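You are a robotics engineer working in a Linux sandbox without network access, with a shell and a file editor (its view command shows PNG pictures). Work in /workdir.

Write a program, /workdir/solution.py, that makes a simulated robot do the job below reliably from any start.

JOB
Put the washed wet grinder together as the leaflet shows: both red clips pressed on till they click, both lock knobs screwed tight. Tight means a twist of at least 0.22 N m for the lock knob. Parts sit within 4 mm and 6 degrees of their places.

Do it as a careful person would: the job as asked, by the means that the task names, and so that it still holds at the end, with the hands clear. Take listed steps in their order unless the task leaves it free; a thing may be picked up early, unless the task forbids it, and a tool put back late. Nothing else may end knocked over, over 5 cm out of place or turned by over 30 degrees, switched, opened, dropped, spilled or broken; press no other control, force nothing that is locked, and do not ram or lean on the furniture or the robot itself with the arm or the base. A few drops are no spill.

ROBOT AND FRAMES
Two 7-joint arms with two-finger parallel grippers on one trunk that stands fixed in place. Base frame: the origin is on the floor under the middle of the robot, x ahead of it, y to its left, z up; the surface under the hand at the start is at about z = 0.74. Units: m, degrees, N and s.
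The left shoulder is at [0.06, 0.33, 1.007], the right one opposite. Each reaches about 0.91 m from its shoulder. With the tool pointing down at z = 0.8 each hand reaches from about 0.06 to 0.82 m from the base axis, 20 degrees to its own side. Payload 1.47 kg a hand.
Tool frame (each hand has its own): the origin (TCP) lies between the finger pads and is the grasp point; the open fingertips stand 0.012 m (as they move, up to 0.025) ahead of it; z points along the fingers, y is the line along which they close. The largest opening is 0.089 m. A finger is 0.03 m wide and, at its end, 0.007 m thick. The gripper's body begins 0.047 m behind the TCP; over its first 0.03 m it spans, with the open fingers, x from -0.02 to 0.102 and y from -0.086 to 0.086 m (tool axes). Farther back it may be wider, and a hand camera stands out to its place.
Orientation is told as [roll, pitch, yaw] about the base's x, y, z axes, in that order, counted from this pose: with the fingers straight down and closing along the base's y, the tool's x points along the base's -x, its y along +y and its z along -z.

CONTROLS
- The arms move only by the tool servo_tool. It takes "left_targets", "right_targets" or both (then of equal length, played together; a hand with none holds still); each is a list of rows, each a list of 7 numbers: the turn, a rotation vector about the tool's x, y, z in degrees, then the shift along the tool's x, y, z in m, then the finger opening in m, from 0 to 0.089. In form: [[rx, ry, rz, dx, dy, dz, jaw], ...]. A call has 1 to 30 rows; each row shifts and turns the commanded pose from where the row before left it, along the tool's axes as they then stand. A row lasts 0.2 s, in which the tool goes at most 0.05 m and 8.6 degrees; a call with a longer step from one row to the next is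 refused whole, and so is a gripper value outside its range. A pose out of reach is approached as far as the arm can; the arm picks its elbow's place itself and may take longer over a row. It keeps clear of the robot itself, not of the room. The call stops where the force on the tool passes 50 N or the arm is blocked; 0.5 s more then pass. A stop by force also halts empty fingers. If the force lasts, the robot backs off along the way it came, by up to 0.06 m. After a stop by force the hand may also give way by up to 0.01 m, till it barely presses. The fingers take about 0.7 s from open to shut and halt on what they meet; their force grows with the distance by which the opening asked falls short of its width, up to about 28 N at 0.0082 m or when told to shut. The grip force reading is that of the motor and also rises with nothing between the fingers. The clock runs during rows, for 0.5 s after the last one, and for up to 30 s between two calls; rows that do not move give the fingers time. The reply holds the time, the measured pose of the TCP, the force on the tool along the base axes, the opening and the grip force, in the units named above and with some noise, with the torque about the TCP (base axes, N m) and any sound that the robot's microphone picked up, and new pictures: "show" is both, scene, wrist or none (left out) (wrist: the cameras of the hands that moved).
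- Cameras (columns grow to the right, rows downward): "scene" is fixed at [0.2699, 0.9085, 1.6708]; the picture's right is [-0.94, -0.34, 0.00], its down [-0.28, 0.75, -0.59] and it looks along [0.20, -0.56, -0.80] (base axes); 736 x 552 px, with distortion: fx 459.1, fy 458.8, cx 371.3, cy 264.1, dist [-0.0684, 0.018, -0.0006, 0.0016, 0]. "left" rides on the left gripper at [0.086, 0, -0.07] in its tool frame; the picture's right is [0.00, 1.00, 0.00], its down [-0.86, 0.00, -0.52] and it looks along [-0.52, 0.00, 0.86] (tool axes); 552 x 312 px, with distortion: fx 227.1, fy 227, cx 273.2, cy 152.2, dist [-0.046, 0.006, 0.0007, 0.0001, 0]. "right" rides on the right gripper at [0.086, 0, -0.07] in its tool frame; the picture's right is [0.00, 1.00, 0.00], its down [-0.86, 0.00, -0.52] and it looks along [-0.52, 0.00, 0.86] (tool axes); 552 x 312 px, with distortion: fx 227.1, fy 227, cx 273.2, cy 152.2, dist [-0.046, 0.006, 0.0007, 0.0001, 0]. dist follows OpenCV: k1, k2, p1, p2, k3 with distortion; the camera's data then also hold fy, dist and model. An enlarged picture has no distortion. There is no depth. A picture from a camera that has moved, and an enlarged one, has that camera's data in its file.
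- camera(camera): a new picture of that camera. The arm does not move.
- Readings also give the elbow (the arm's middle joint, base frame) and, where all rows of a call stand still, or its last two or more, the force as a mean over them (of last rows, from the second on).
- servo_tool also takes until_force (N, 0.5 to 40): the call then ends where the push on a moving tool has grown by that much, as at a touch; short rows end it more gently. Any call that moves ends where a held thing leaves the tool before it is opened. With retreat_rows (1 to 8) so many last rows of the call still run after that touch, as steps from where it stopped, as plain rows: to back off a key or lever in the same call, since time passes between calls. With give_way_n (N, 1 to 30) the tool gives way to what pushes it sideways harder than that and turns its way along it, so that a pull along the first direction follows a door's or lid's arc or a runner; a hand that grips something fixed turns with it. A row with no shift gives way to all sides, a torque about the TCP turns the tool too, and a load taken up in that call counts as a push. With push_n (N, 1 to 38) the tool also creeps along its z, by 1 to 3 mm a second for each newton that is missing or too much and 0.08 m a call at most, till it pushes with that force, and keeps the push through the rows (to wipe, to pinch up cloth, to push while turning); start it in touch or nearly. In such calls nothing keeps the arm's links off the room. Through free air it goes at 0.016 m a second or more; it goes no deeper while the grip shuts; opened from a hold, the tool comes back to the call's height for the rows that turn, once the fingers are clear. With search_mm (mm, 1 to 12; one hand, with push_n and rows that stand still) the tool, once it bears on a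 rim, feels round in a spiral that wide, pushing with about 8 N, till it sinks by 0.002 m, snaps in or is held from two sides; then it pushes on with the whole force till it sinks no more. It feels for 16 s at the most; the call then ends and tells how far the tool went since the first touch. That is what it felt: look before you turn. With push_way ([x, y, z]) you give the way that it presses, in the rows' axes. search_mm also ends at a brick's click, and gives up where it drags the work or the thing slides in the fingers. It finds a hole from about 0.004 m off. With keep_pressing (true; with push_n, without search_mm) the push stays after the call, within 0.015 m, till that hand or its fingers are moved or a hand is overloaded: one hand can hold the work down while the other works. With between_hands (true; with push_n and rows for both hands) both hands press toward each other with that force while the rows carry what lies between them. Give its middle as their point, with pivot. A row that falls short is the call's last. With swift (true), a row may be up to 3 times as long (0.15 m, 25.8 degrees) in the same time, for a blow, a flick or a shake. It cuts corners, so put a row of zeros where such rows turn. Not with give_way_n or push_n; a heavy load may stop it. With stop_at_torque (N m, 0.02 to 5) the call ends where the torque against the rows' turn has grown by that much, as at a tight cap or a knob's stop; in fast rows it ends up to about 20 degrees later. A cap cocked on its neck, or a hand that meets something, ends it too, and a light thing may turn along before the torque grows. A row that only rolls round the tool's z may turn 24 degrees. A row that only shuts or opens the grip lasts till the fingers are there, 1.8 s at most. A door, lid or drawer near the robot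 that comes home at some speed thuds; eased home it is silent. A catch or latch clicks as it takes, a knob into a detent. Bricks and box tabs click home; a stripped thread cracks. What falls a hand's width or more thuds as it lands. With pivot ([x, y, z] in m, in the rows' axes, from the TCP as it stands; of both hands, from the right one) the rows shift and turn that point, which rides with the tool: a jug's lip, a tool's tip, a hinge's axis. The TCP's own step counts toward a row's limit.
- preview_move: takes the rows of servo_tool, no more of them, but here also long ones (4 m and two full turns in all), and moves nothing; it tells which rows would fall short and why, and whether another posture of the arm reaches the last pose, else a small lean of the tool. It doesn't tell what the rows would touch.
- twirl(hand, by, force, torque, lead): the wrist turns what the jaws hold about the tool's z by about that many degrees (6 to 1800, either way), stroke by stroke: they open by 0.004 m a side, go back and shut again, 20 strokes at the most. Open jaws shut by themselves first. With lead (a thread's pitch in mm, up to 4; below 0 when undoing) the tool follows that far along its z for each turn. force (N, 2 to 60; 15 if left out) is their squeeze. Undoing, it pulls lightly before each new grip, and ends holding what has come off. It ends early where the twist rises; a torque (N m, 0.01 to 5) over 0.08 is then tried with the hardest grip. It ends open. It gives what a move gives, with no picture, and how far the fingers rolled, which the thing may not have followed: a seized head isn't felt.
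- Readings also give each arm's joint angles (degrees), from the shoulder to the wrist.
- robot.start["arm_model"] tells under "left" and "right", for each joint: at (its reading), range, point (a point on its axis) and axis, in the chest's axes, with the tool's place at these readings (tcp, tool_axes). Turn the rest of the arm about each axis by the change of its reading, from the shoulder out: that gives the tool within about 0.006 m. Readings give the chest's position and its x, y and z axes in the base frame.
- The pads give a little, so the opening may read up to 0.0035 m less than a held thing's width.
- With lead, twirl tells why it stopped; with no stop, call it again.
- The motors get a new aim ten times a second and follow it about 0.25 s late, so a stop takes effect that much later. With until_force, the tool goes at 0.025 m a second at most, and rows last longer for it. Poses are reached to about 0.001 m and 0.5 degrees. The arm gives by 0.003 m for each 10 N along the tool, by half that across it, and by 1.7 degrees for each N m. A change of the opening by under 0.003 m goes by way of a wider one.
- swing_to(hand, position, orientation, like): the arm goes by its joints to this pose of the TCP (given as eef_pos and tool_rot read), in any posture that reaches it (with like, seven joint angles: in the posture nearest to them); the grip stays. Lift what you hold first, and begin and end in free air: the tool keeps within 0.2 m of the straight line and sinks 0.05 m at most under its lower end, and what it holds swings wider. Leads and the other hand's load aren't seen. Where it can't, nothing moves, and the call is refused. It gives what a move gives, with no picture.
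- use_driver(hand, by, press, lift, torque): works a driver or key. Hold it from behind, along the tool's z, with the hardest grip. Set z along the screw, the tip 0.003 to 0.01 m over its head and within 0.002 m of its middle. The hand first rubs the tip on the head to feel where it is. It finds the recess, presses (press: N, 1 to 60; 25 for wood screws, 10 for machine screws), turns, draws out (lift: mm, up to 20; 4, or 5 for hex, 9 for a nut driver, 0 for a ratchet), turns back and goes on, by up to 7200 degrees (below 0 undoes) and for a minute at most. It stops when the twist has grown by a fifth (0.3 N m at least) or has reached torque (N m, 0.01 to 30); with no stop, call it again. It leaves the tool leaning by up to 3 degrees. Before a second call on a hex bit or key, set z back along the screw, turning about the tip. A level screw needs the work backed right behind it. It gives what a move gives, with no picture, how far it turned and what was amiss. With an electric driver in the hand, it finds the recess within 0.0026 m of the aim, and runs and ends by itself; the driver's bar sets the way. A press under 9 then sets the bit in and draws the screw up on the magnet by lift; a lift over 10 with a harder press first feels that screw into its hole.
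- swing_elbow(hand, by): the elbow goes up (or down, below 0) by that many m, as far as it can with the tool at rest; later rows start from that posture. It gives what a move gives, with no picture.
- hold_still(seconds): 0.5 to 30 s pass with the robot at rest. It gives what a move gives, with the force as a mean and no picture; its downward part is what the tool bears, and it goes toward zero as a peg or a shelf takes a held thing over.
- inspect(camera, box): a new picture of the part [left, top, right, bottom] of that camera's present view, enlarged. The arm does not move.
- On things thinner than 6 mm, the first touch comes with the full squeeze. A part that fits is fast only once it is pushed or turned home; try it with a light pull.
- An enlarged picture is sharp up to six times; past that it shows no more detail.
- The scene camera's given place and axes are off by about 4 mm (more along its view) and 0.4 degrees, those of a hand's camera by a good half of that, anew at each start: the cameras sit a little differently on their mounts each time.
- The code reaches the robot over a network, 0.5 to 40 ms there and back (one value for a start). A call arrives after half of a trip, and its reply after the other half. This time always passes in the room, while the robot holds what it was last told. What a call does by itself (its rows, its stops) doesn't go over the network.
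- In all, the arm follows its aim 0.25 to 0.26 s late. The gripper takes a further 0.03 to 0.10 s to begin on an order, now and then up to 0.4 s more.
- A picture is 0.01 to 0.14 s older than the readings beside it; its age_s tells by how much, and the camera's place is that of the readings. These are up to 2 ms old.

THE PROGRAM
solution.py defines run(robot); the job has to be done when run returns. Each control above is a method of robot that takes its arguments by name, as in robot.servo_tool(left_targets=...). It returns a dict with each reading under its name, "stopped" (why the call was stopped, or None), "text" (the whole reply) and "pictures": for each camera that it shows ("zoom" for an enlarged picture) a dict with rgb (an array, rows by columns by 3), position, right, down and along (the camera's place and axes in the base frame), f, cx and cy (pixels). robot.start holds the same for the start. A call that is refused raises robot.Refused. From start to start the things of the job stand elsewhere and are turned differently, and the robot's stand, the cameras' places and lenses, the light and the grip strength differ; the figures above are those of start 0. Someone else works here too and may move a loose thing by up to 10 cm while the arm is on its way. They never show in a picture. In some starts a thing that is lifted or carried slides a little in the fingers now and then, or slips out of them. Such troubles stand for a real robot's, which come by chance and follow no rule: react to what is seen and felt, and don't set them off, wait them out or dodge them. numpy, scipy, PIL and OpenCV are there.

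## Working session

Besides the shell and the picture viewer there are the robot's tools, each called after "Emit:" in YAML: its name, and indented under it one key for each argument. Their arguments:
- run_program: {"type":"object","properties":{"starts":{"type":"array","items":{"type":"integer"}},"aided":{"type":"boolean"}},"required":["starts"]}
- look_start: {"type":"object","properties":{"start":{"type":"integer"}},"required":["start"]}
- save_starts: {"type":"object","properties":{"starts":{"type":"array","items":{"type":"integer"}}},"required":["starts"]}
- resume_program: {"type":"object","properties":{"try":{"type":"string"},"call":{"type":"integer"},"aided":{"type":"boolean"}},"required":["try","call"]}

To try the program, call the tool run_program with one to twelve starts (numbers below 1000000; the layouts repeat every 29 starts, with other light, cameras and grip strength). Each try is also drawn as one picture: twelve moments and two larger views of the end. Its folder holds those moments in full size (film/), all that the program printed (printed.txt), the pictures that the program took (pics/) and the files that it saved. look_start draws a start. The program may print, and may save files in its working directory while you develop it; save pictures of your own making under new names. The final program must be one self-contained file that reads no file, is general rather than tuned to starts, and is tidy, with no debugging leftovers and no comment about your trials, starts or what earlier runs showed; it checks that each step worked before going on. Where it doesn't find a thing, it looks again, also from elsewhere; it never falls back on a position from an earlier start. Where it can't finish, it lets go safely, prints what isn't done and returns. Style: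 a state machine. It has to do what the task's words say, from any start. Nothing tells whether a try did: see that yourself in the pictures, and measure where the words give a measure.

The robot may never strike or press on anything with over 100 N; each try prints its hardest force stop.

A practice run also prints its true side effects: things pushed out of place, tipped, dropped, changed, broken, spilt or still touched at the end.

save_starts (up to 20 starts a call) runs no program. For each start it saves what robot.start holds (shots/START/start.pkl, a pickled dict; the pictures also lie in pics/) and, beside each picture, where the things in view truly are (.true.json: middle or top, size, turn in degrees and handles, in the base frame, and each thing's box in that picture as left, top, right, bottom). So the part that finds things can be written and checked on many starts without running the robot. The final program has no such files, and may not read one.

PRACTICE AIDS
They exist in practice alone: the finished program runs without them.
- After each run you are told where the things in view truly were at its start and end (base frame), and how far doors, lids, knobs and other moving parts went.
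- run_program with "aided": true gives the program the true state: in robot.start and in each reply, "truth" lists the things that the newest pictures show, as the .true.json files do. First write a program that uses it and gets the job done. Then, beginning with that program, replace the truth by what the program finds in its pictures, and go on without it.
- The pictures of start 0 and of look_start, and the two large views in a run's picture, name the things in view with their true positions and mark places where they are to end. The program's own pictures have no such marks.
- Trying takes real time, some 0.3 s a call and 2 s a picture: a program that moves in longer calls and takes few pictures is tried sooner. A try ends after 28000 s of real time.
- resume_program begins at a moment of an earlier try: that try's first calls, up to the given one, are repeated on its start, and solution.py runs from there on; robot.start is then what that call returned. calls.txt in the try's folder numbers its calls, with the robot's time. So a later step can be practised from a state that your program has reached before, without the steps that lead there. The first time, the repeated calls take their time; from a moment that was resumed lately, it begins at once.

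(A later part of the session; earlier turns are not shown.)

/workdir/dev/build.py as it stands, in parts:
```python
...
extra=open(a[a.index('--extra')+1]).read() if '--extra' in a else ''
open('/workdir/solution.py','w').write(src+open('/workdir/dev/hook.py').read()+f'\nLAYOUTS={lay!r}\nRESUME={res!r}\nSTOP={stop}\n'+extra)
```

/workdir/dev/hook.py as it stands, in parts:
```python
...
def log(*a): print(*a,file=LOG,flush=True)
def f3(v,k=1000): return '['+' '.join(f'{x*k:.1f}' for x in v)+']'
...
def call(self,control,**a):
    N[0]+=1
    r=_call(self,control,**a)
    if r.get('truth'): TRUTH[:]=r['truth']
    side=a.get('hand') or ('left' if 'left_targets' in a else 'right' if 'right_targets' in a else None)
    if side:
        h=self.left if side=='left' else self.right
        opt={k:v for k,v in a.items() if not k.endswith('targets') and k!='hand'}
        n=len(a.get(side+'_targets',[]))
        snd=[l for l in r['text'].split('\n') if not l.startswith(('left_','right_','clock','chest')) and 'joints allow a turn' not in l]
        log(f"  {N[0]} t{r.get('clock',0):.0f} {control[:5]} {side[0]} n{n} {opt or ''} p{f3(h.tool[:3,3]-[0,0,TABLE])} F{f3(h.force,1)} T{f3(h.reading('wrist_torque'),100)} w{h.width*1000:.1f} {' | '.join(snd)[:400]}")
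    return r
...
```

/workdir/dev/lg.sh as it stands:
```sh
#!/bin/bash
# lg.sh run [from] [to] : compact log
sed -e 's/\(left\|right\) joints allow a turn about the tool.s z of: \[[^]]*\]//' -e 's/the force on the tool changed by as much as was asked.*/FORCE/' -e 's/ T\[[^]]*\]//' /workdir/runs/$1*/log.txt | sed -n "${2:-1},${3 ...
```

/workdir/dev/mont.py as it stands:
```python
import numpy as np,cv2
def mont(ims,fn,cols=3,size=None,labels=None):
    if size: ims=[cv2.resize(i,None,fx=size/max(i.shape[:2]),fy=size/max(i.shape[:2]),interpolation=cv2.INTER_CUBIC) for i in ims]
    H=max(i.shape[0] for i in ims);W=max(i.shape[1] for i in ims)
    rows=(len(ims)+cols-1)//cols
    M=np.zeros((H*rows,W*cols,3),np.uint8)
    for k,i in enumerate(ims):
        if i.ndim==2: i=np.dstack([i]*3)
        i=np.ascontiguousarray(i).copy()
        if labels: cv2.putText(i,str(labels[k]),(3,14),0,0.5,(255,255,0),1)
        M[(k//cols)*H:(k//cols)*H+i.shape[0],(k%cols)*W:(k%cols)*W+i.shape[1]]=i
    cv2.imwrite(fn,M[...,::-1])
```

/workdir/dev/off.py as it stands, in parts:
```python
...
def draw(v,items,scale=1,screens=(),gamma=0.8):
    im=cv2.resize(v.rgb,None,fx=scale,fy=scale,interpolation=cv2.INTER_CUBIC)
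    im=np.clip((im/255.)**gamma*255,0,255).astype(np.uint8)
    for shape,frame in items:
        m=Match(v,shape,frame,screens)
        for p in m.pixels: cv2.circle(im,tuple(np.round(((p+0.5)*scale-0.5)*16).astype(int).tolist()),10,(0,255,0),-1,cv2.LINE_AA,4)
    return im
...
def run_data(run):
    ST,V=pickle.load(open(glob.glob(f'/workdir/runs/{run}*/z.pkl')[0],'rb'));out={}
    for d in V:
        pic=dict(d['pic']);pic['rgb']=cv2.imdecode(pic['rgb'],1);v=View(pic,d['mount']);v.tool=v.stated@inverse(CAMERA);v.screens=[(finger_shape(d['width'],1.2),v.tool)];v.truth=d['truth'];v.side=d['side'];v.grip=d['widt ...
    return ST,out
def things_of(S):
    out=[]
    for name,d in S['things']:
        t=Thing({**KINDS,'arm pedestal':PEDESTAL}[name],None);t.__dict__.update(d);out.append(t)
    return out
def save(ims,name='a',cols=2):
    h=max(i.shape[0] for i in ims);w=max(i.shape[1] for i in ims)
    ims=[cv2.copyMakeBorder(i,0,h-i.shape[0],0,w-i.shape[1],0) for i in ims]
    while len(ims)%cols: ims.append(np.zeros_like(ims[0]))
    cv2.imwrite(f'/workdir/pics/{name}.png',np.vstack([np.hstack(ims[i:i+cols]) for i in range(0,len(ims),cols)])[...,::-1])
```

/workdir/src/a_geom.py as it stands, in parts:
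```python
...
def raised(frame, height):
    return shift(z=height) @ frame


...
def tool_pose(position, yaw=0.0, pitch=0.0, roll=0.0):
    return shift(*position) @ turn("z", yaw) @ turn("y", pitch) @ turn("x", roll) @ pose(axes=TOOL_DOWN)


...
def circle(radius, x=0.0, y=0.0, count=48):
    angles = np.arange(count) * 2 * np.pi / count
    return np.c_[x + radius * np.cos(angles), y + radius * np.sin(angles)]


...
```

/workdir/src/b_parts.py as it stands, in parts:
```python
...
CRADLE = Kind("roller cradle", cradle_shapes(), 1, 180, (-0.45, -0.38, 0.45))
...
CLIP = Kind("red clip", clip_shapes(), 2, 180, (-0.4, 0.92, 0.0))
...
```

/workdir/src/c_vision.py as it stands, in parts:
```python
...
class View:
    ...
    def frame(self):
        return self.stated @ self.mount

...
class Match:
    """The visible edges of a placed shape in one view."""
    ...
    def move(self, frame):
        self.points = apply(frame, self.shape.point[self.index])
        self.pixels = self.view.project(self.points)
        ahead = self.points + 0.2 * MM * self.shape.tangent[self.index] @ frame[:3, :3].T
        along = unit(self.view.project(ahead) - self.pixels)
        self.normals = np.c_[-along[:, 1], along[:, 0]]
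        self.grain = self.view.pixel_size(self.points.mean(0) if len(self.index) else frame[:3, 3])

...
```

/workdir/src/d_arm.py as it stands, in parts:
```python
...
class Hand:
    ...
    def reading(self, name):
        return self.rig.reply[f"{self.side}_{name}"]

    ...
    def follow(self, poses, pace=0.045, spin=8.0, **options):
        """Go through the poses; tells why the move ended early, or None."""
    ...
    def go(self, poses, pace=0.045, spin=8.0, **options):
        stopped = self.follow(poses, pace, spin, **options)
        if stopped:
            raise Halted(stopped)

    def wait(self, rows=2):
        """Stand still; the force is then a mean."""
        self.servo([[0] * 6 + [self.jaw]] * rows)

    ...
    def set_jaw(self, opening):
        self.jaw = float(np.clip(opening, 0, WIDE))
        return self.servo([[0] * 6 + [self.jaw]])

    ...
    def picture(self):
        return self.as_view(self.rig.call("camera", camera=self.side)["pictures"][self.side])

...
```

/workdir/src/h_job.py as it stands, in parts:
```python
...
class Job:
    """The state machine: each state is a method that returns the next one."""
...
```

Emit:
run_program:
  starts: [2,7,10,4]
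  aided: true

```text
start 2: the program ran to its end; ended at 544 s after 377 calls; force stops 0; side effects: none; picture: runs/016_start2/film.png
truly, at the start (base frame, m): black coupler middle [0.31, 0.29, 0.748], turned -78.0 degrees; grinder drum middle [0.383, 0.45, 0.795], turned -96.0 degrees; white bush middle [0.284, 0.112, 0.746], turned -81.0 degrees; roller cradle middle [0.349, -0.202, 0.799], turned -89.0 degrees; roller stone middle [0.476, -0.084, 0.768], turned 88.0 degrees; green wiper middle [0.668, 0.653, 0.762], turned -64.0 degrees; roller stone middle [0.487, -0.235, 0.768], turned 84.0 degrees; green wiper middle [0.306, 0.617, 0.762], turned -74.0 degrees; drum lid middle [0.629, 0.471, 0.752], turned -88.0 degrees; lock arm middle [0.651, -0.18, 0.746], turned 115.0 degrees; red clip middle [0.357, 0.025, 0.749], turned 156.0 degrees; red clip middle [0.299, -0.022, 0.749], turned 111.0 degrees; lock knob middle [0.398, -0.355, 0.751], turned -13.0 degrees; lock knob middle [0.478, -0.342, 0.751], turned 92.0 degrees; grinder base middle [0.5, 0.134, 0.864], turned -90.0 degrees
truly, at the end (base frame, m): grinder drum middle [0.501, 0.18, 0.882], turned -91.0 degrees; roller cradle middle [0.501, 0.18, 0.919], turned -87.0 degrees; roller stone middle [0.499, 0.229, 0.882], turned 92.0 degrees; green wiper middle [0.43, 0.18, 0.89], turned 93.0 degrees; roller stone middle [0.504, 0.132, 0.882], turned 92.0 degrees; green wiper middle [0.573, 0.18, 0.89], turned -87.0 degrees; drum lid middle [0.501, 0.179, 0.942], turned -91.0 degrees; lock arm middle [0.501, 0.091, 0.969], turned -90.0 degrees; lock knob middle [0.398, -0.355, 0.751], turned -13.0 degrees; lock knob middle [0.478, -0.342, 0.751], turned 92.0 degrees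; grinder base middle [0.5, 0.134, 0.864], turned -90.0 degrees; leaflet middle [0.862, 0.185, 0.873], turned -87.0 degrees
open seats 2 calls 377 real 900

start 7: the program ran to its end; ended at 109 s after 57 calls; force stops 0; side effects: none; picture: runs/016_start7/film.png
truly, at the start (base frame, m): black coupler middle [0.277, 0.384, 0.748], turned -96.0 degrees; grinder drum middle [0.323, 0.548, 0.795], turned -90.0 degrees; roller cradle middle [0.281, -0.08, 0.799], turned -88.0 degrees; roller stone middle [0.419, -0.015, 0.768], turned -93.0 degrees; green wiper middle [0.288, 0.874, 0.762], turned 136.0 degrees; roller stone middle [0.421, -0.246, 0.768], turned -157.0 degrees; drum lid middle [0.574, 0.61, 0.752], turned 70.0 degrees; lock arm middle [0.54, -0.063, 0.746], turned -87.0 degrees; red clip middle [0.274, 0.138, 0.749], turned -111.0 degrees; red clip middle [0.228, 0.148, 0.749], turned 15.0 degrees; lock knob middle [0.418, -0.118, 0.751], turned 127.0 degrees; lock knob middle [0.569, -0.268, 0.751], turned 98.0 degrees; grinder base middle [0.45, 0.234, 0.864], turned -90.0 degrees
truly, at the end (base frame, m): black coupler middle [0.278, 0.061, 0.748], turned 170.0 degrees; grinder drum middle [0.323, 0.548, 0.795], turned -90.0 degrees; roller cradle middle [0.281, -0.08, 0.799], turned -88.0 degrees; roller stone middle [0.419, -0.015, 0.768], turned -93.0 degrees; green wiper middle [0.288, 0.874, 0.762], turned 136.0 degrees; roller stone middle [0.421, -0.246, 0.768], turned -157.0 degrees; drum lid middle [0.574, 0.61, 0.752], turned 70.0 degrees; lock arm middle [0.54, -0.063, 0.746], turned -87.0 degrees; red clip middle [0.274, 0.138, 0.749], turned -111.0 degrees; red clip middle [0.228, 0.148, 0.749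], turned 15.0 degrees; lock knob middle [0.418, -0.118, 0.751], turned 127.0 degrees; lock knob middle [0.569, -0.268, 0.751], turned 98.0 degrees; grinder base middle [0.45, 0.234, 0.864], turned -90.0 degrees
ution.py", line 1454, in approach
    self.bench.make_way(hand)
    ~~~~~~~~~~~~~~~~~~~^^^^^^
  File "solution.py", line 1078, in make_way
    if not self.travel(other, other.park):
           ~~~~~~~~~~~^^^^^^^^^^^^^^^^^^^
  File "solution.py", line 1072, in travel
    hand.go(poses, 0.035 if hand.load else 0.048, 7.0 if hand.load else 8.4)
    ~~~~~~~^^^^^^^^^^^^^^^^^^^^^^^^^^^^^^^^^^^^^^^^^^^^^^^^^^^^^^^^^^^^^^^^^
  File "solution.py", line 909, in go
    raise Halted(stopped)
<run_path>.Halted: stopped in row 21 (right hand): the arm was blocked; the commanded pose is now the measured one

open seats 14 calls 57 real 150

start 10: the program ran to its end; ended at 156 s after 96 calls; force stops 0; side effects: none; picture: runs/016_start10/film.png
truly, at the start (base frame, m): black coupler middle [0.261, 0.284, 0.748], turned 174.0 degrees; grinder drum middle [0.34, 0.51, 0.795], turned -90.0 degrees; white bush middle [0.268, 0.367, 0.746], turned -94.0 degrees; roller cradle middle [0.287, -0.126, 0.799], turned -83.0 degrees; roller stone middle [0.439, -0.382, 0.768], turned -80.0 degrees; green wiper middle [0.279, 0.708, 0.762], turned -150.0 degrees; roller stone middle [0.418, -0.172, 0.768], turned -81.0 degrees; green wiper middle [0.544, 0.765, 0.762], turned -90.0 degrees; drum lid middle [0.585, 0.528, 0.752], turned -93.0 degrees; lock arm middle [0.59, -0.239, 0.746], turned -174.0 degrees; red clip middle [0.309, 0.148, 0.749], turned 10.0 degrees; red clip middle [0.288, 0.042, 0.749], turned 71.0 degrees; lock knob middle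 [0.288, -0.288, 0.751], turned 163.0 degrees; lock knob middle [0.466, -0.061, 0.751], turned 141.0 degrees; grinder base middle [0.45, 0.184, 0.864], turned -90.0 degrees
truly, at the end (base frame, m): black coupler middle [0.449, 0.229, 0.833], turned -180.0 degrees; grinder drum middle [0.45, 0.229, 0.882], turned -91.0 degrees; white bush middle [0.268, 0.367, 0.746], turned -94.0 degrees; roller cradle middle [0.287, -0.126, 0.799], turned -83.0 degrees; roller stone middle [0.439, -0.382, 0.768], turned -80.0 degrees; green wiper middle [0.279, 0.708, 0.762], turned -150.0 degrees; roller stone middle [0.418, -0.172, 0.768], turned -81.0 degrees; green wiper middle [0.544, 0.765, 0.762], turned -90.0 degrees; drum lid middle [0.585, 0.528, 0.752], turned -93.0 degrees; lock arm middle [0.59, -0.239, 0.746], turned -174.0 degrees; red clip middle [0.309, 0.148, 0.749], turned 10.0 degrees; red clip middle [0.288, 0.042, 0.749], turned 71.0 degrees; lock knob middle [0.288, -0.288, 0.751], turned 163.0 degrees; lock knob middle [0.466, -0.061, 0.751], turned 141.0 degrees; grinder base middle [0.45, 0.184, 0.864], turned -90.0 degrees
Traceback (most recent call last):
  File "solution.py", line 1654, in run
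    state=aided_survey(job) if name=='survey' and LAYOUTS else (job.attempt(state) if hasattr(job,'attempt') else state())
                                                                                                                  ~~~~~^^
  File "solution.py", line 1463, in approach
    raise Halted("no way to the part")
<run_path>.Halted: no way to the part

open seats 12 calls 96 real 225

start 4: the program ran to its end; ended at 114 s after 77 calls; force stops 0; side effects: none; picture: runs/016_start4/film.png
truly, at the start (base frame, m): black coupler middle [0.316, 0.295, 0.748], turned 4.0 degrees; grinder drum middle [0.384, 0.467, 0.795], turned -98.0 degrees; white bush middle [0.338, 0.184, 0.746], turned -92.0 degrees; roller cradle middle [0.338, -0.214, 0.799], turned -91.0 degrees; roller stone middle [0.462, -0.119, 0.768], turned -89.0 degrees; green wiper middle [0.594, 0.679, 0.762], turned -21.0 degrees; roller stone middle [0.325, -0.015, 0.768], turned -35.0 degrees; green wiper middle [0.533, 0.729, 0.762], turned -159.0 degrees; drum lid middle [0.626, 0.471, 0.752], turned -90.0 degrees; lock arm middle [0.673, -0.159, 0.746], turned -16.0 degrees; red clip middle [0.307, 0.127, 0.749], turned 108.0 degrees; red clip middle [0.387, -0.095, 0.749], turned -76.0 degrees; lock knob middle [0.478, -0.238, 0.751], turned -20.0 degrees; lock knob middle [0.596, -0.314, 0.751], turned 91.0 degrees; grinder base middle [0.5, 0.134, 0.864], turned -90.0 degrees; leaflet middle [0.854, 0.177, 0.873], turned -89.0 degrees
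truly, at the end (base frame, m): grinder drum middle [0.382, 0.466, 0.795], turned -98.0 degrees; roller cradle middle [0.338, -0.214, 0.799], turned -91.0 degrees; roller stone middle [0.462, -0.119, 0.768], turned -89.0 degrees; green wiper middle [0.594, 0.679, 0.762], turned -21.0 degrees; roller stone middle [0.325, -0.015, 0.768], turned -35.0 degrees; green wiper middle [0.533, 0.729, 0.762], turned -159.0 degrees; drum lid middle [0.626, 0.471, 0.752], turned -90.0 degrees; lock arm middle [0.673, -0.159, 0.746], turned -16.0 degrees; red clip middle [0.307, 0.127, 0.749], turned 108.0 degrees; red clip middle [0.387, -0.095, 0.749], turned -76.0 degrees; lock knob middle [0.478, -0.238, 0.751], turned -20.0 degrees; lock knob middle [0.596, -0.314, 0.751], turned 91.0 degrees; grinder base middle [0.5, 0.134, 0.864], turned -90.0 degrees
, line 1487, in carry
    if not self.bench.travel(self.move.hand, self.holding_pose(self.move.target, entry + HOVER)):
           ~~~~~~~~~~~~~~~~~^^^^^^^^^^^^^^^^^^^^^^^^^^^^^^^^^^^^^^^^^^^^^^^^^^^^^^^^^^^^^^^^^^^^
  File "solution.py", line 1072, in travel
    hand.go(poses, 0.035 if hand.load else 0.048, 7.0 if hand.load else 8.4)
    ~~~~~~~^^^^^^^^^^^^^^^^^^^^^^^^^^^^^^^^^^^^^^^^^^^^^^^^^^^^^^^^^^^^^^^^^
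  File "solution.py", line 909, in go
    raise Halted(stopped)
<run_path>.Halted: stopped in row 3 (left hand): the held thing left the tool; the commanded pose is now the measured one

open seats 13 calls 77 real 168
```

```bash
cd /workdir; dev/lg.sh 016_start2 | grep -v "^==\|relocate\|swing" | awk '!/^  [0-9]/ || /until_force.: [62]/ || /\|/' | sed -n '3,200p' | cut -c1-200
```

```text
 7s black coupler right cost 3.0 pitch 12  from [310.0 290.0 0.0] h-78.0 l0.0 to [500.2 178.6 85.0] h-90.1 l0.1
 measure_grip 0.2s 0.81 [311.9 287.9 -0.0] h-78.2 l0.0 true [310.0 289.0 0.0] h-78.0 l0.0 tilt0
 measure_slide 0.2s [0.75 0.73] slide [-0.0 0.0 -0.0][-0.0 -0.0 0.0] at [500.8 177.9 118.7] h-90.2 l0.3 true [500.0 179.0 119.0] h-90.0 l0.0 tilt0
 measure_support 0.4s [0.92 0.91] [500.1 178.5 -0.0] h-90.1 l0.1 true [500.0 179.0 0.0] h-90.0 l0.0 tilt0
  60 t88 servo r n12 {'until_force': 6} p[497.2 179.6 112.3] F[0.0 -0.3 -0.5] w55.8 stopped in row 12 (right hand): FORCE
 left at [500.4 178.4 85.0] h-90.2 l0.3 off [0.2 0.2 0.0][-0.1 0.1 -0.1]
 measure_fitted 0.2s 0.8 [500.1 177.9 85.0] h-90.0 l0.5 true [500.0 179.0 85.0] h-90.0 l0.0 tilt0
 1s grinder drum left cost 0.4 pitch 0  from [383.0 450.0 0.0] h-96.0 l0.0 to [500.2 178.6 87.0] h-90.1 l0.1
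 measure_grip 0.1s 0.63 [383.5 449.0 -0.0] h-96.0 l0.0 true [383.0 450.0 0.0] h-96.0 l0.0 tilt0
 measure_slide 0.1s [0.64 0.63] slide [-0.0 -0.0 -0.0][-0.0 -0.0 -0.0] at [500.2 178.3 121.3] h-90.1 l0.4 true [500.0 180.0 121.0] h-91.0 l0.0 tilt0
 measure_support 0.2s [0. 0.] [500.1 178.5 -0.0] h-90.1 l0.1 true [500.0 179.0 0.0] h-90.0 l0.0 tilt0
  86 t124 servo l n12 {'until_force': 6} p[501.3 179.1 144.5] F[0.1 0.5 -12.4] w11.9 stopped in row 12 (left hand): FORCE
 left at [500.9 178.9 86.8] h-90.1 l0.4 off [-0.3 0.7 -0.2][0.0 -0.3 -0.1]
 measure_fitted 0.2s 0.66 [501.0 178.8 86.5] h-90.3 l0.3 true [501.0 180.0 87.0] h-91.0 l0.0 tilt0
 13s white bush left cost 3.6 pitch 0  from [284.0 112.0 0.0] h-81.0 l0.0 to [501.0 178.8 113.5] h-75.1 l0.3
 measure_grip 0.2s 0.66 [282.9 110.7 -0.0] h-81.0 l0.0 true [283.0 112.0 0.0] h-79.0 l0.0 tilt0
 measure_slide 0.2s [0.75 0.72] slide [0.0 -0.0 -0.0][-0.0 0.0 0.0] at [501.7 179.0 179.7] h-74.9 l0.3 true [501.0 181.0 180.0] h-73.0 l0.0 tilt0
 measure_support 0.2s [0.79 0.72] [501.2 178.8 86.4] h-90.1 l0.3 true [501.0 180.0 87.0] h-91.0 l0.0 tilt0
  111 t170 servo l n26 {'until_force': 6} p[500.9 177.0 141.2] F[0.2 0.2 0.4] w21.0 stopped in row 26 (left hand): FORCE
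 left at [500.7 177.8 114.3] h-75.4 l0.3 off [0.8 -0.7 0.9][0.2 -0.0 -0.3]
 measure_fitted 0.2s 0.88 [500.7 178.7 113.7] h-75.5 l0.6 true [501.0 180.0 114.0] h-73.0 l0.0 tilt0
 1s roller cradle left cost 0.0 pitch 0  from [349.0 -202.0 0.0] h-89.0 l0.0 to [501.2 178.8 119.4] h-90.1 l0.3
 measure_grip 0.4s 0.7 [349.5 -203.2 -0.1] h-89.4 l0.1 true [349.0 -202.0 0.0] h-89.0 l0.0 tilt0
 measure_slide 0.4s [0.71 0.69] slide [-0.0 -0.0 -0.0][-0.0 0.0 -0.0] at [501.9 179.5 173.0] h-89.9 l0.3 true [501.0 181.0 173.0] h-90.0 l0.0 tilt0
 measure_support 0.2s [0.68 0.71] [501.4 178.6 86.4] h-90.1 l0.3 true [501.0 180.0 87.0] h-91.0 l0.0 tilt0
  136 t205 servo l n21 {'until_force': 6} p[502.8 179.8 213.9] F[0.6 -0.8 0.3] w19.3 stopped in row 19 (left hand): FORCE
 left at [501.9 178.9 120.1] h-90.4 l0.3 off [-0.2 0.5 0.7][-0.1 0.1 -0.3]
 measure_fitted 0.3s 0.64 [501.7 178.7 119.7] h-90.4 l0.3 true [501.0 180.0 120.0] h-90.0 l0.0 tilt0
 2s roller stone right cost 3.1 pitch 0  from [487.0 -235.0 0.0] h84.0 l0.0 to [501.4 129.7 113.7] h89.6 l0.3
 measure_grip 0.2s 0.51 [490.2 -235.5 -0.1] h83.3 l0.0 true [489.0 -236.0 0.0] h83.0 l0.0 tilt1
 measure_slide 0.2s [0.52 0.55] slide [0.5 -0.3 -0.8][-0.1 0.2 -0.9] at [503.2 130.2 178.2] h88.5 l0.3 true [502.0 131.0 179.0] h89.0 l0.0 tilt1
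 measure_support 0.5s [0.83 0.74] [502.1 180.0 119.9] h-90.4 l0.4 true [501.0 180.0 120.0] h-90.0 l0.0 tilt0
  162 t247 servo r n27 {'until_force': 6} p[501.3 131.6 158.5] F[-0.1 -0.7 -1.5] w55.4 stopped in row 27 (right hand): FORCE
 left at [501.0 130.2 113.3] h89.4 l0.6 off [-0.8 0.7 -0.9][-0.0 0.3 -0.2]
 measure_fitted 0.2s 0.56 [500.9 129.5 112.4] h90.0 l0.7 true [500.0 131.0 114.0] h90.0 l0.0 tilt0
 3s roller stone left cost 3.9 pitch 12 RELAY from [476.0 -84.0 0.0] h88.0 l0.0 to [420.0 -140.0 0.0] h90.0 l0.0
 measure_grip 0.2s 0.57 [476.8 -84.5 -0.2] h87.8 l0.0 true [477.0 -84.0 0.0] h88.0 l0.0 tilt0
 measure_slide 0.2s [0.66 0.66] slide [-0.0 -0.0 -0.0][0.0 -0.0 0.0] at [421.8 -140.9 22.3] h89.8 l0.3 true [421.0 -140.0 22.0] h90.0 l0.0 tilt0
  187 t284 servo l n6 {'until_force': 6} p[420.3 -145.0 47.3] F[-0.2 -0.1 -1.6] w55.8 stopped in row 6 (left hand): FORCE
 left at [420.6 -139.7 -0.0] h90.3 l0.3 off [0.3 -0.6 -0.0][-0.0 -0.1 0.3]
 1s roller stone left cost 3.1 pitch 0  from [420.0 -140.0 0.0] h90.0 l0.0 to [502.4 229.0 113.7] h89.6 l0.4
 measure_grip 0.2s 0.51 [420.3 -140.1 -0.1] h90.4 l0.0 true [420.0 -139.0 0.0] h91.0 l0.0 tilt0
 measure_slide 0.2s [0.51 0.55] slide [0.5 0.1 -0.8][-0.0 0.6 0.1] at [503.4 228.9 179.5] h89.6 l1.0 true [503.0 230.0 180.0] h90.0 l0.0 tilt0
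 measure_support 0.6s [0.76 0.73] [501.3 178.6 119.9] h-90.8 l0.4 true [501.0 180.0 120.0] h-91.0 l0.0 tilt0
  211 t318 servo l n28 {'until_force': 6} p[502.2 227.1 158.0] F[-1.1 -0.3 -2.1] w55.6 stopped in row 28 (left hand): FORCE
 left at [502.2 227.7 113.2] h89.1 l0.4 off [0.2 -0.2 -0.5][-0.1 0.1 -0.1]
 measure_fitted 0.1s 0.58 [502.0 228.2 112.6] h89.5 l0.4 true [502.0 229.0 114.0] h89.0 l0.0 tilt0
 3s red clip left cost 2.2 pitch 0  from [299.0 -22.0 0.0] h111.0 l0.0 to [500.4 99.5 166.2] h89.2 l0.4
 measure_grip 0.2s 0.83 [299.1 -22.8 -0.0] h109.4 l0.0 true [299.0 -22.0 0.0] h111.0 l0.0 tilt1
 measure_slide 0.2s [0.91 0.89] slide [0.0 -0.0 -0.0][0.0 -0.0 -0.0] at [500.5 100.4 204.4] h89.1 l0.3 true [500.0 101.0 205.0] h90.0 l0.0 tilt1
 measure_support 0.5s [0.69 0.64] [501.4 178.8 119.6] h-90.9 l0.4 true [501.0 180.0 120.0] h-91.0 l0.0 tilt0
  237 t349 servo l n14 {'until_force': 6} p[501.3 100.9 200.5] F[0.2 0.4 2.1] w26.7 heard: snap | stopped in row 12 (left hand): FORCE
  239 t355 servo l n20 {'until_force': 20} p[501.9 96.5 192.8] F[-2.3 -4.6 16.3] w27.3 
 left at [501.8 93.7 162.9] h89.1 l0.7 off [-5.9 -1.7 -2.9][-0.6 0.4 0.1]
 measure_fitted 0.2s 0.35 [501.8 91.1 162.0] h90.7 l0.5 true [501.0 101.0 173.0] h91.0 l0.0 tilt0
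 1s red clip right cost 4.4 pitch 24  from [357.0 25.0 0.0] h156.0 l0.0 to [502.8 258.1 165.4] h-90.9 l0.4
 measure_grip 0.2s 0.79 [356.6 21.8 -0.0] h156.1 l0.0 true [356.0 24.0 0.0] h156.0 l0.0 tilt0
 measure_slide 0.2s [0.84 0.81] slide [-0.0 0.0 -0.0][-0.0 0.0 -0.0] at [502.5 259.5 202.2] h-91.0 l0.3 true [501.0 259.0 202.0] h-91.0 l0.0 tilt0
 measure_support 0.5s [0.34 0.48] [501.2 181.0 119.8] h-89.9 l1.3 true [501.0 180.0 120.0] h-90.0 l0.0 tilt0
  265 t391 servo r n14 {'until_force': 6} p[500.5 245.4 209.3] F[0.6 0.0 3.2] w26.7 stopped in row 11 (right hand): FORCE
  267 t397 servo r n21 {'until_force': 20} p[500.2 245.6 203.2] F[-0.9 1.4 14.5] w26.7 
 left at [501.4 260.9 169.8] h-90.0 l2.7 off [-1.6 -0.0 2.4][0.8 1.5 -0.1]
 measure_fitted 0.2s 0.14 [502.6 261.4 170.0] h-95.0 l5.2 true [453.0 206.0 114.0] h112.0 l0.0 tilt90
 1s green wiper left cost 1.9 pitch 0  from [293.1 618.5 0.0] h-74.0 l0.0 to [561.2 181.0 126.6] h-89.9 l1.3
 measure_grip 0.2s 0.62 [293.8 616.3 0.0] h-73.4 l0.0 true [293.1 618.5 0.0] h-74.0 l0.0 tilt0
 measure_slide 0.2s [0.58 0.55] slide [0.0 -0.0 -0.0][0.0 -0.0 0.0] at [561.3 182.1 175.3] h-90.0 l1.3 true [561.1 184.2 175.0] h-91.0 l0.0 tilt1
 measure_support 0.5s [0.59 0.56] [500.6 179.1 119.7] h-87.9 l0.3 true [500.0 180.0 120.0] h-88.0 l0.0 tilt0
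  294 t435 servo l n19 {'until_force': 6} p[557.9 181.3 170.2] F[0.9 -0.4 3.7] w18.0 
 left at [560.9 180.8 124.5] h-87.9 l0.3 off [0.6 0.3 -2.4][0.1 0.1 -0.1]
 measure_fitted 0.2s 0.69 [560.0 181.8 125.8] h-88.4 l1.1 true [560.8 183.6 126.0] h-88.0 l0.0 tilt1
 0s green wiper left cost 3.5 pitch 0  from [655.0 652.2 0.0] h-64.0 l0.0 to [440.7 176.9 127.3] h92.1 l0.3
 measure_grip 0.2s 0.6 [656.4 650.4 -0.0] h-62.6 l0.0 true [655.0 652.2 0.0] h-64.0 l0.0 tilt0
 measure_slide 0.2s [0.59 0.61] slide [-0.5 -0.2 -0.1][-0.5 -0.5 -0.9] at [438.5 176.7 176.4] h90.9 l0.7 true [438.1 177.2 177.0] h91.0 l0.0 tilt0
 measure_support 0.5s [0.61 0.58] [500.5 178.7 119.6] h-87.8 l1.1 true [501.0 180.0 118.0] h-88.0 l0.0 tilt1
  321 t473 servo l n19 {'until_force': 6} p[446.8 176.2 172.1] F[-0.3 -0.4 1.7] w18.0 stopped in row 19 (left hand): FORCE
 left at [440.8 176.2 126.1] h92.4 l1.2 off [-0.2 -0.1 -1.9][0.1 0.2 0.2]
 measure_fitted 0.2s 0.76 [439.9 176.6 129.0] h92.5 l1.8 true [442.2 176.6 128.0] h93.0 l0.0 tilt0
 1s drum lid left cost 0.4 pitch 0  from [629.0 471.0 0.0] h-88.0 l0.0 to [501.4 178.7 192.4] h-90.1 l0.3
 measure_grip 0.2s 0.77 [629.8 469.9 0.0] h-88.0 l0.1 true [629.0 471.0 0.0] h-88.0 l0.0 tilt0
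 measure_slide 0.2s [0.72 0.69] slide [0.0 0.0 -0.0][0.0 0.0 -0.0] at [502.0 177.7 258.1] h-90.0 l0.5 true [501.0 179.0 257.0] h-90.0 l0.0 tilt0
 measure_support 0.1s [0. 0.] [501.4 178.6 86.4] h-90.1 l0.3 true [501.0 180.0 87.0] h-91.0 l0.0 tilt0
  346 t508 servo l n28 {'until_force': 6} p[501.9 178.5 227.3] F[-0.1 0.7 0.9] w38.2 stopped in row 28 (left hand): FORCE
 left at [502.5 178.3 190.1] h-90.5 l0.3 off [0.4 1.1 -2.3][0.3 0.0 -0.4]
 measure_fitted 0.2s 0.77 [501.9 178.4 190.0] h-90.8 l0.6 true [501.0 179.0 190.0] h-91.0 l0.0 tilt0
 0s lock arm right cost 0.8 pitch 0  from [688.0 -259.3 0.0] h115.0 l0.0 to [500.4 178.7 222.0] h-90.1 l0.1
 measure_grip 0.2s 0.92 [688.4 -263.0 -0.1] h115.3 l0.1 true [687.0 -260.3 0.0] h115.0 l0.0 tilt0
 measure_slide 0.2s [0.9  0.87] slide [-0.0 0.0 -0.0][0.0 -0.0 0.0] at [500.1 176.7 270.6] h-90.3 l0.3 true [499.0 174.5 270.0] h-90.0 l0.0 tilt0
 measure_support 0.3s [0.79 0.78] [500.1 178.5 -0.0] h-90.1 l0.1 true [500.0 179.0 0.0] h-90.0 l0.0 tilt0
  372 t540 servo r n18 {'until_force': 6} p[499.6 72.8 274.6] F[0.5 0.4 -0.6] w39.9 stopped in row 6 (right hand): FORCE
 left at [501.0 178.3 247.6] h-90.3 l0.4 off [0.5 0.5 25.6][0.1 -0.2 -0.2]
 measure_fitted 0.1s 0.19 [498.6 176.9 247.8] h-90.0 l0.9 true [501.0 178.5 221.0] h-90.0 l0.0 tilt0
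```

View /workdir/runs/016_start2/film.png

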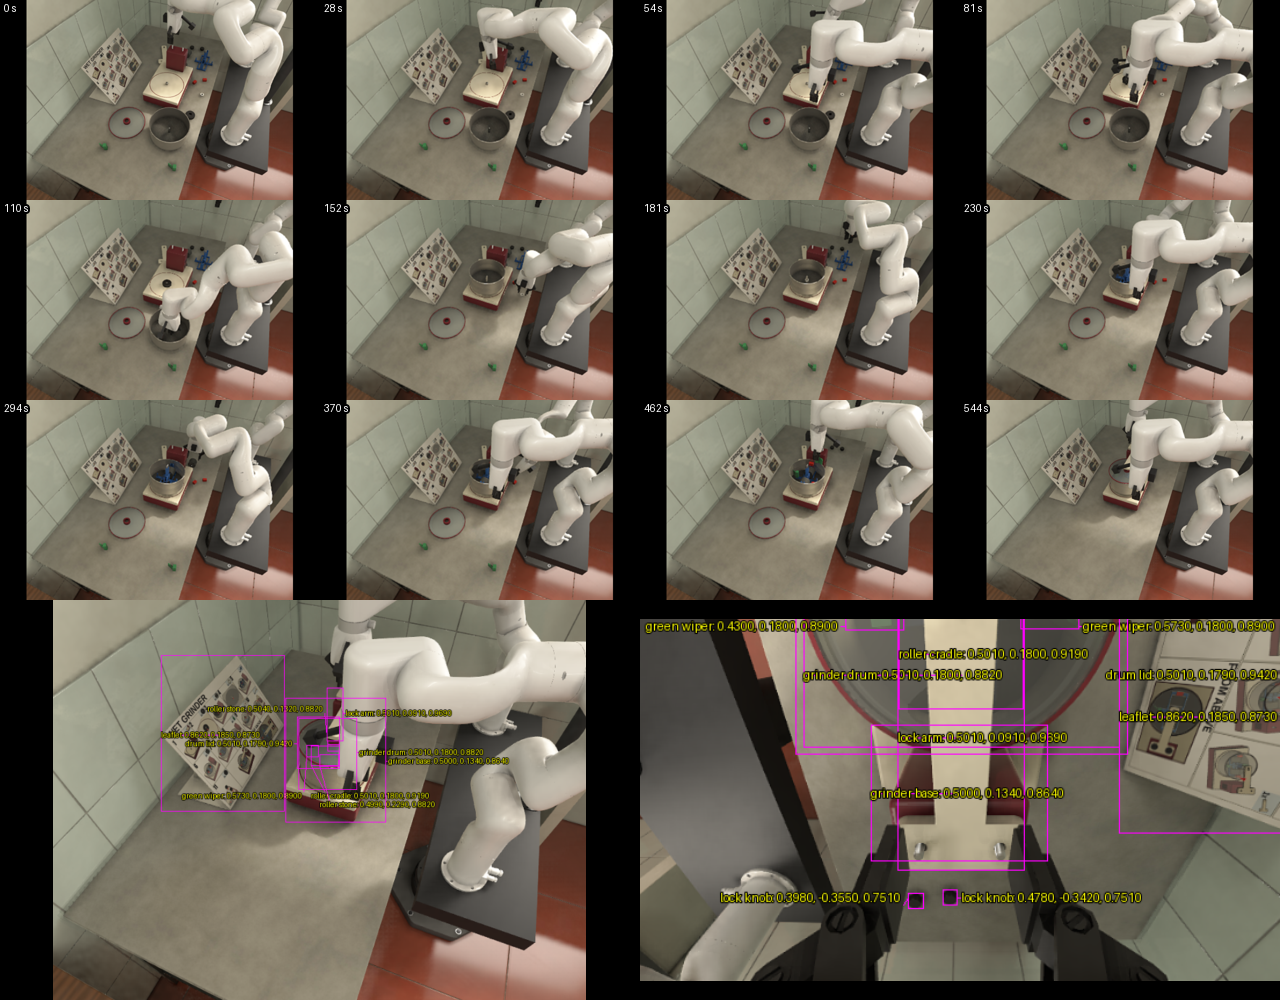

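```bash
cd /workdir; export OMP_NUM_THREADS=1; dev/lg.sh 016_start4 | tail -32 | head -17; dev/lg.sh 016_start7 | grep -B22 Traceback | cut -c1-170; dev/lg.sh 016_start10 | grep -B5 Traceback;  cat > /tmp/v.py <<'E'
exec(open('/workdir/dev/off.py').read())
S,V=run_data('016_start2');L=S['list']
idx=[i for i,s in enumerate(L) if s['state']=='insert'];ims=[]
for i in idx:
    s=L[i];T=things_of(s);th=T[s['move']['thing']]
    if th.kind is CLIP:
        cr=[t for t in T if t.kind is CRADLE][0];n=s['n'];scr=[(t.kind.bulk,t.frame) for t in T if t is not cr]
        for k in (n-1,n):
            im=draw(V[k],[(CRADLE.look,cr.frame)],screens=scr,gamma=0.7)
            for p in Match(V[k],CLIP.look,th.frame).pixels: cv2.circle(im,tuple(np.round(p).astype(int).tolist()),1,(255,255,0),-1)
            ims.append(im)
save(ims)
E
python /tmp/v.py
```

```text
 1s grinder drum left cost 0.4 pitch 0  from [384.0 467.0 0.0] h-98.0 l0.0 to [500.9 180.1 86.9] h-105.1 l0.0
== approach #11 n63 real 135
  64 t97 servo r n19  p[360.6 -440.6 359.8] F[-0.7 0.0 1.1] w63.5 
  65 t98 servo l n1  p[360.4 439.4 359.0] F[0.0 1.2 -0.2] w29.5 
  66 t101 servo l n14  p[383.9 466.4 205.6] F[0.2 -0.6 1.8] w29.5 
  67 t102 servo l n1  p[383.8 466.4 205.6] F[-0.4 0.5 -0.3] w29.5 
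 relocate 0.2s True 0.78 [385.0 467.0 -0.0] h-98.0 l0.0 true [384.0 467.0 0.0] h-98.0 l0.0 tilt0
  69 t104 servo l n5  p[384.7 465.5 145.9] F[-0.8 -0.3 0.3] w29.5 
  70 t105 servo l n1  p[384.7 465.7 146.2] F[-0.6 -0.2 0.2] w29.5 
 relocate 0.2s True 0.63 [384.9 466.8 -0.0] h-98.0 l0.0 true [384.0 467.0 0.0] h-98.0 l0.0 tilt0
== take #12 n71 real 153
  72 t110 servo l n23 {'until_force': 7} p[384.0 465.6 56.2] F[-0.1 -1.0 0.2] w29.5 
  73 t111 servo l n1  p[384.4 465.8 56.2] F[1.4 0.0 -0.1] w11.6 
  74 t112 servo l n1  p[384.4 465.8 56.2] F[1.1 1.1 0.1] w11.6 
 measure_grip 0.1s 0.58 [384.3 467.3 -0.0] h-98.0 l0.0 true [384.0 467.0 0.0] h-98.0 l0.0 tilt0
  76 t113 servo l n3  p[383.3 464.6 75.6] F[-0.3 -0.8 -10.6] w11.6 
== carry #13 n76 real 166
 measure_grip 0.2s 0.24 [281.1 387.6 0.0] h-89.4 l0.0 true [279.0 383.0 0.0] h-96.0 l0.0 tilt0
  46 t87 servo r n3  p[273.4 372.3 54.1] F[-0.6 0.2 -0.7] w55.9 
== carry #5 n46 real 118
  47 t92 servo r n22  p[267.6 70.4 49.7] F[0.0 1.0 -0.3] w55.6 
== align #6 n47 real 125
  48 t93 servo r n1  p[267.5 70.5 49.9] F[0.2 0.3 -0.4] w55.6 
 measure_slide 0.2s [0.29 0.6 ] slide [-2.9 0.2 0.9][-0.8 -1.1 2.2] at [278.3 63.3 22.2] h176.1 l1.4 true [276.0 65.0 20.0] h172.0 l0.0 tilt1
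== insert #7 n49 real 128
  50 t94 servo r n2  p[271.0 67.1 41.8] F[-0.3 -0.6 0.3] w55.6 
  51 t95 servo r n1  p[270.2 67.9 36.2] F[0.1 -1.1 -0.1] w55.6 
  52 t96 servo r n1  p[271.6 67.5 31.7] F[-0.3 -0.1 -1.0] w55.6 
  53 t97 servo r n5 {'until_force': 6} p[270.5 67.3 30.0] F[-0.3 -0.3 0.6] w55.6 stopped in row 3 (right hand): FORCE
  54 t98 servo r n2  p[270.5 67.3 30.0] F[0.0 0.6 0.5] w55.6 
== release #8 n54 real 136
  55 t99 servo r n1  p[270.5 67.3 30.0] F[-0.5 -0.6 0.6] w63.7 
  56 t101 servo r n6  p[268.8 67.5 92.2] F[0.6 -0.3 0.2] w63.7 
 left at [280.7 59.8 2.0] h174.0 l0.3 off [-0.7 0.1 2.0][-0.2 0.1 -0.0]
== verify #9 n56 real 140
== choose #10 n56 real 140
 3s black coupler left cost 2.5 pitch 0  from [280.0 60.0 0.0] h174.0 l0.0 to [449.2 280.6 85.2] h179.9 l0.1
== approach #11 n56 real 143
  57 t109 servo r n22  p[389.9 -395.0 345.9] F[-0.1 -0.2 0.2] w63.7 the right forearm leant on something, up to 33 N | stops so far: 1 | stopped in row 21 (right hand): t
Traceback (most recent call last):
== choose #18 n94 real 203
 8s white bush right cost 4.9 pitch 12  from [268.0 367.0 0.0] h-94.0 l0.0 to [448.8 228.4 113.9] h-135.0 l0.3
== approach #19 n94 real 211
  95 t154 servo l n13  p[361.5 440.3 359.7] F[0.1 0.4 0.7] w19.8 
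  96 t156 servo r n1  p[356.5 -438.3 358.0] F[-0.2 -0.8 0.0] w40.3 
Traceback (most recent call last):
```

View /workdir/pics/a.png

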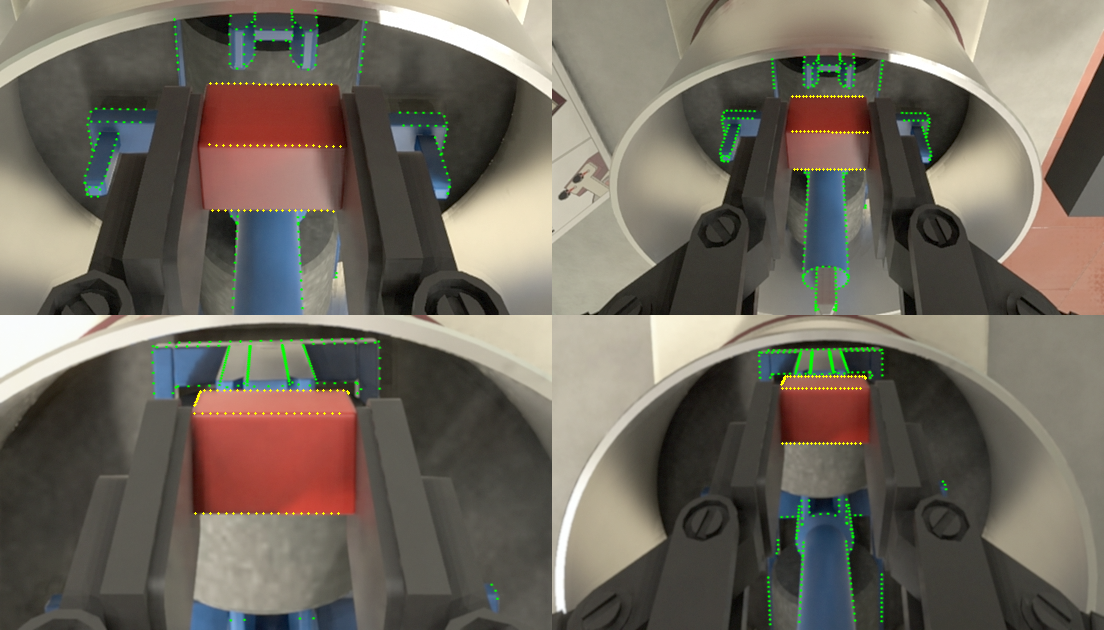

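```bash
cd /workdir; export OMP_NUM_THREADS=1; dev/lg.sh 016_start7 | grep -v "^  [0-9]" | head -14; dev/lg.sh 016_start7 | grep "calibrate" -A12 | sed -n 28,50p | cut -c1-150; cat > /tmp/v.py <<'E'
exec(open('/workdir/dev/off.py').read())
for r in ('016_start2','016_start4','016_start7','016_start10'):
    S,V=run_data(r)
    print(r,[(s['move']['hand'][0],s['reply'][s['move']['hand']+'_gripper_force']) for s in S['list'] if s['state']=='carry'][:5])
S,V=run_data('016_start7')
for s in S['list'][3:]: print(s['state'],s['reply']['right_joint angles'],s['reply']['right_elbow'])
E
python /tmp/v.py; tail -4 runs/016_start7/calls.txt; ls runs/016_start7/film
```

```text
== survey #0 n0 real 0
== calibrate #1 n0 real 0
 calibrate 4.1s True [0.52 0.83 0.55 0.82 0.5  0.81 0.49 0.81 0.74 0.84] mount [3.3 0.1 -1.0][-0.0 0.0 0.1] base [449.0 280.6 0.2] h-90.1 l0.1 true [450.0 279.0 0.0] h-90.0 l0.0 tilt0
 calibrate 2.6s False [0.52 0.83 0.55 0.82 0.5  0.81 0.49 0.81 0.74 0.84] mount [0.0 0.0 0.0][0.0 0.0 0.0] base [449.0 280.6 0.2] h-90.1 l0.1 true [450.0 279.0 0.0] h-90.0 l0.0 tilt0
== choose #2 n33 real 71
 10s black coupler right cost 5.9 pitch 34 RELAY from [277.0 384.0 0.0] h-96.0 l0.0 to [280.0 60.0 0.0] h174.0 l0.0
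== approach #3 n33 real 87
 relocate 0.2s True 0.69 [276.9 385.3 0.0] h-96.1 l0.0 true [277.0 384.0 0.0] h-96.0 l0.0 tilt0
 relocate 0.7s True 0.47 [279.5 387.5 0.0] h-89.7 l0.0 true [277.0 384.0 0.0] h-96.0 l0.0 tilt0
== take #4 n41 real 109
 measure_grip 0.2s 0.24 [281.1 387.6 0.0] h-89.4 l0.0 true [279.0 383.0 0.0] h-96.0 l0.0 tilt0
== carry #5 n46 real 118
== align #6 n47 real 125
 measure_slide 0.2s [0.29 0.6 ] slide [-2.9 0.2 0.9][-0.8 -1.1 2.2] at [278.3 63.3 22.2] h176.1 l1.4 true [276.0 65.0 20.0] h172.0 l0.0 tilt1
  36 t78 servo r n4  p[267.1 374.5 119.0] F[-0.1 0.0 -0.2] w74.0 
  37 t78 servo r n1  p[267.2 373.9 118.6] F[-0.1 -0.2 -1.4] w74.0 
 relocate 0.2s True 0.69 [276.9 385.3 0.0] h-96.1 l0.0 true [277.0 384.0 0.0] h-96.0 l0.0 tilt0
  39 t80 servo r n5  p[269.4 372.7 51.3] F[0.0 0.2 -0.9] w74.0 
  40 t81 servo r n1  p[269.5 372.7 51.4] F[0.9 0.5 0.7] w74.0 
 relocate 0.7s True 0.47 [279.5 387.5 0.0] h-89.7 l0.0 true [277.0 384.0 0.0] h-96.0 l0.0 tilt0
== take #4 n41 real 109
016_start2 [('r', 26.6), ('l', 27.2), ('l', 26.9), ('l', 26.9), ('r', 26.8)]
016_start4 [('r', 19.9), ('l', 19.9)]
016_start7 [('r', 28.1)]
016_start10 [('r', 24.3), ('l', 24.7)]
approach [69.5, 9.5, -15.3, 92.5, -14.8, 67.3, 58.9] [0.1081, -0.2414, 1.2874]
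take [76.4, 48.4, -4.1, 87.8, -34.6, 14.2, -128.1] [0.1253, -0.0832, 1.1623]
carry [71.3, 48.1, 0.7, 88.7, -36.3, 11.8, -135.1] [0.1415, -0.0904, 1.164]
align [92.3, 24.0, -17.6, 121.5, -31.0, 53.5, -45.7] [0.0687, -0.1646, 1.2545]
insert [92.3, 24.0, -17.6, 121.5, -31.0, 53.5, -45.7] [0.0687, -0.1646, 1.2545]
release [91.1, 26.0, -17.4, 122.3, -30.5, 50.1, -43.4] [0.0725, -0.1575, 1.2516]
verify [91.2, 17.6, -16.6, 121.8, -30.3, 58.3, -46.6] [0.0715, -0.1909, 1.2719]
choose [91.2, 17.6, -16.6, 121.8, -30.3, 58.3, -46.6] [0.0715, -0.1909, 1.2719]
approach [91.2, 17.6, -16.6, 121.8, -30.3, 58.3, -46.6] [0.0715, -0.1909, 1.2719]
54 98.1 s servo_tool
55 99.0 s servo_tool
56 100.8 s servo_tool
57 108.9 s servo_tool
00_0s.png
01_6s.png
02_18s.png
03_27s.png
04_36s.png
05_51s.png
06_57s.png
07_76s.png
08_84s.png
09_93s.png
10_109s.png
11_109s.png
```

View /workdir/runs/016_start7/film.png

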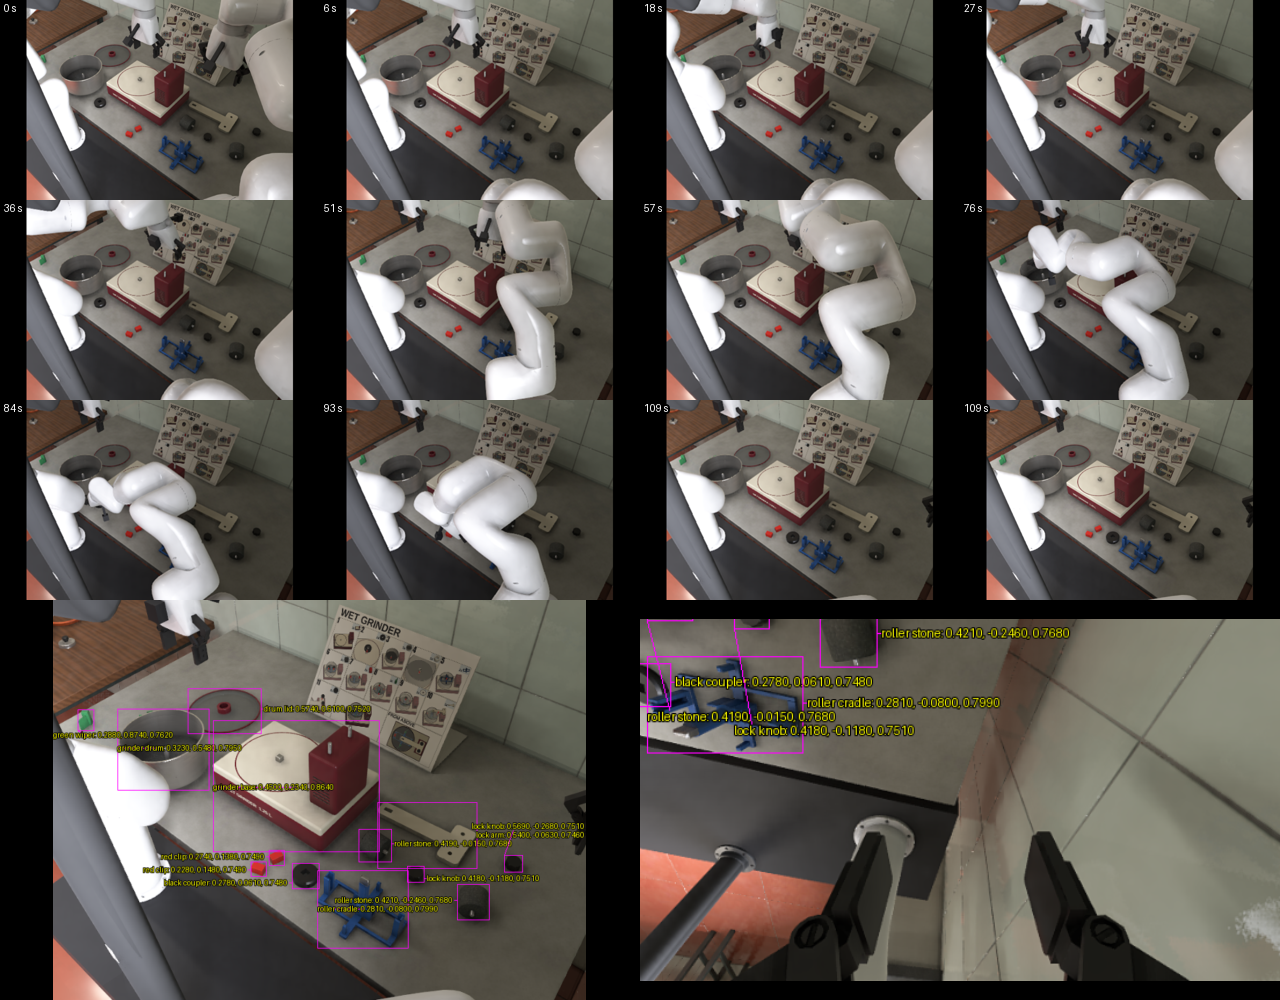

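```bash
cd /workdir; python - <<'E'
p='/workdir/dev/hook.py';s=open(p).read()
s=s.replace("w{h.width*1000:.1f} {' | '","w{h.width*1000:.1f} g{h.reading('gripper_force'):.0f} Q{f3(h.reading('joint angles'),1)} {' | '")
open(p,'w').write(s)
p='/workdir/dev/lg.sh';s=open(p).read()
s=s.replace("-e 's/ T\\[[^]]*\\]//'","-e \"${T:-s/ T\\[[^]]*\\]//}\" -e \"${Q:-s/ Q\\[[^]]*\\]//}\"")
open(p,'w').write(s)
E
cat > /tmp/x.py <<'E'
def take(self):
    hand,thing=self.move.hand,self.move.thing
    def tr():
        hand.picture();log('TRUTH',[(t['centre'],t['tilt'],t['foot_top_z']) for t in TRUTH if t['name']=='grinder drum'])
    goal=thing.frame@self.move.grip
    for dz in (0,-0.004):
        hand.go([raised(goal,dz)],0.004,until_force=7);hand.set_jaw(0)
        for k in range(3): hand.go([raised(hand.command,0.005)],0.002);hand.wait(3)
        hand.wait(15);tr()
        hand.follow([raised(goal,dz)],0.002,until_force=5);hand.set_jaw(0.03)
    hand.go([raised(goal,0.12)],0.02)
    c=thing.frame[:3,3]
    rim=tool_pose(c+[0,-0.1005,0.11-0.008],180)
    hand.go([raised(rim,0.06)],0.03);hand.go([rim],0.004,until_force=7);hand.set_jaw(0)
    for k in range(7):
        if hand.follow([raised(hand.command,0.008)],0.002): break
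        hand.wait(3);tr()
    hand.wait(15);tr()
    hand.follow([rim],0.003);hand.set_jaw(0.03);tr()
    return None
Job.take=take
E
python dev/build.py --aided --resume 016_start4 12 --extra /tmp/x.py
```

```text
resume at call 71 take
```

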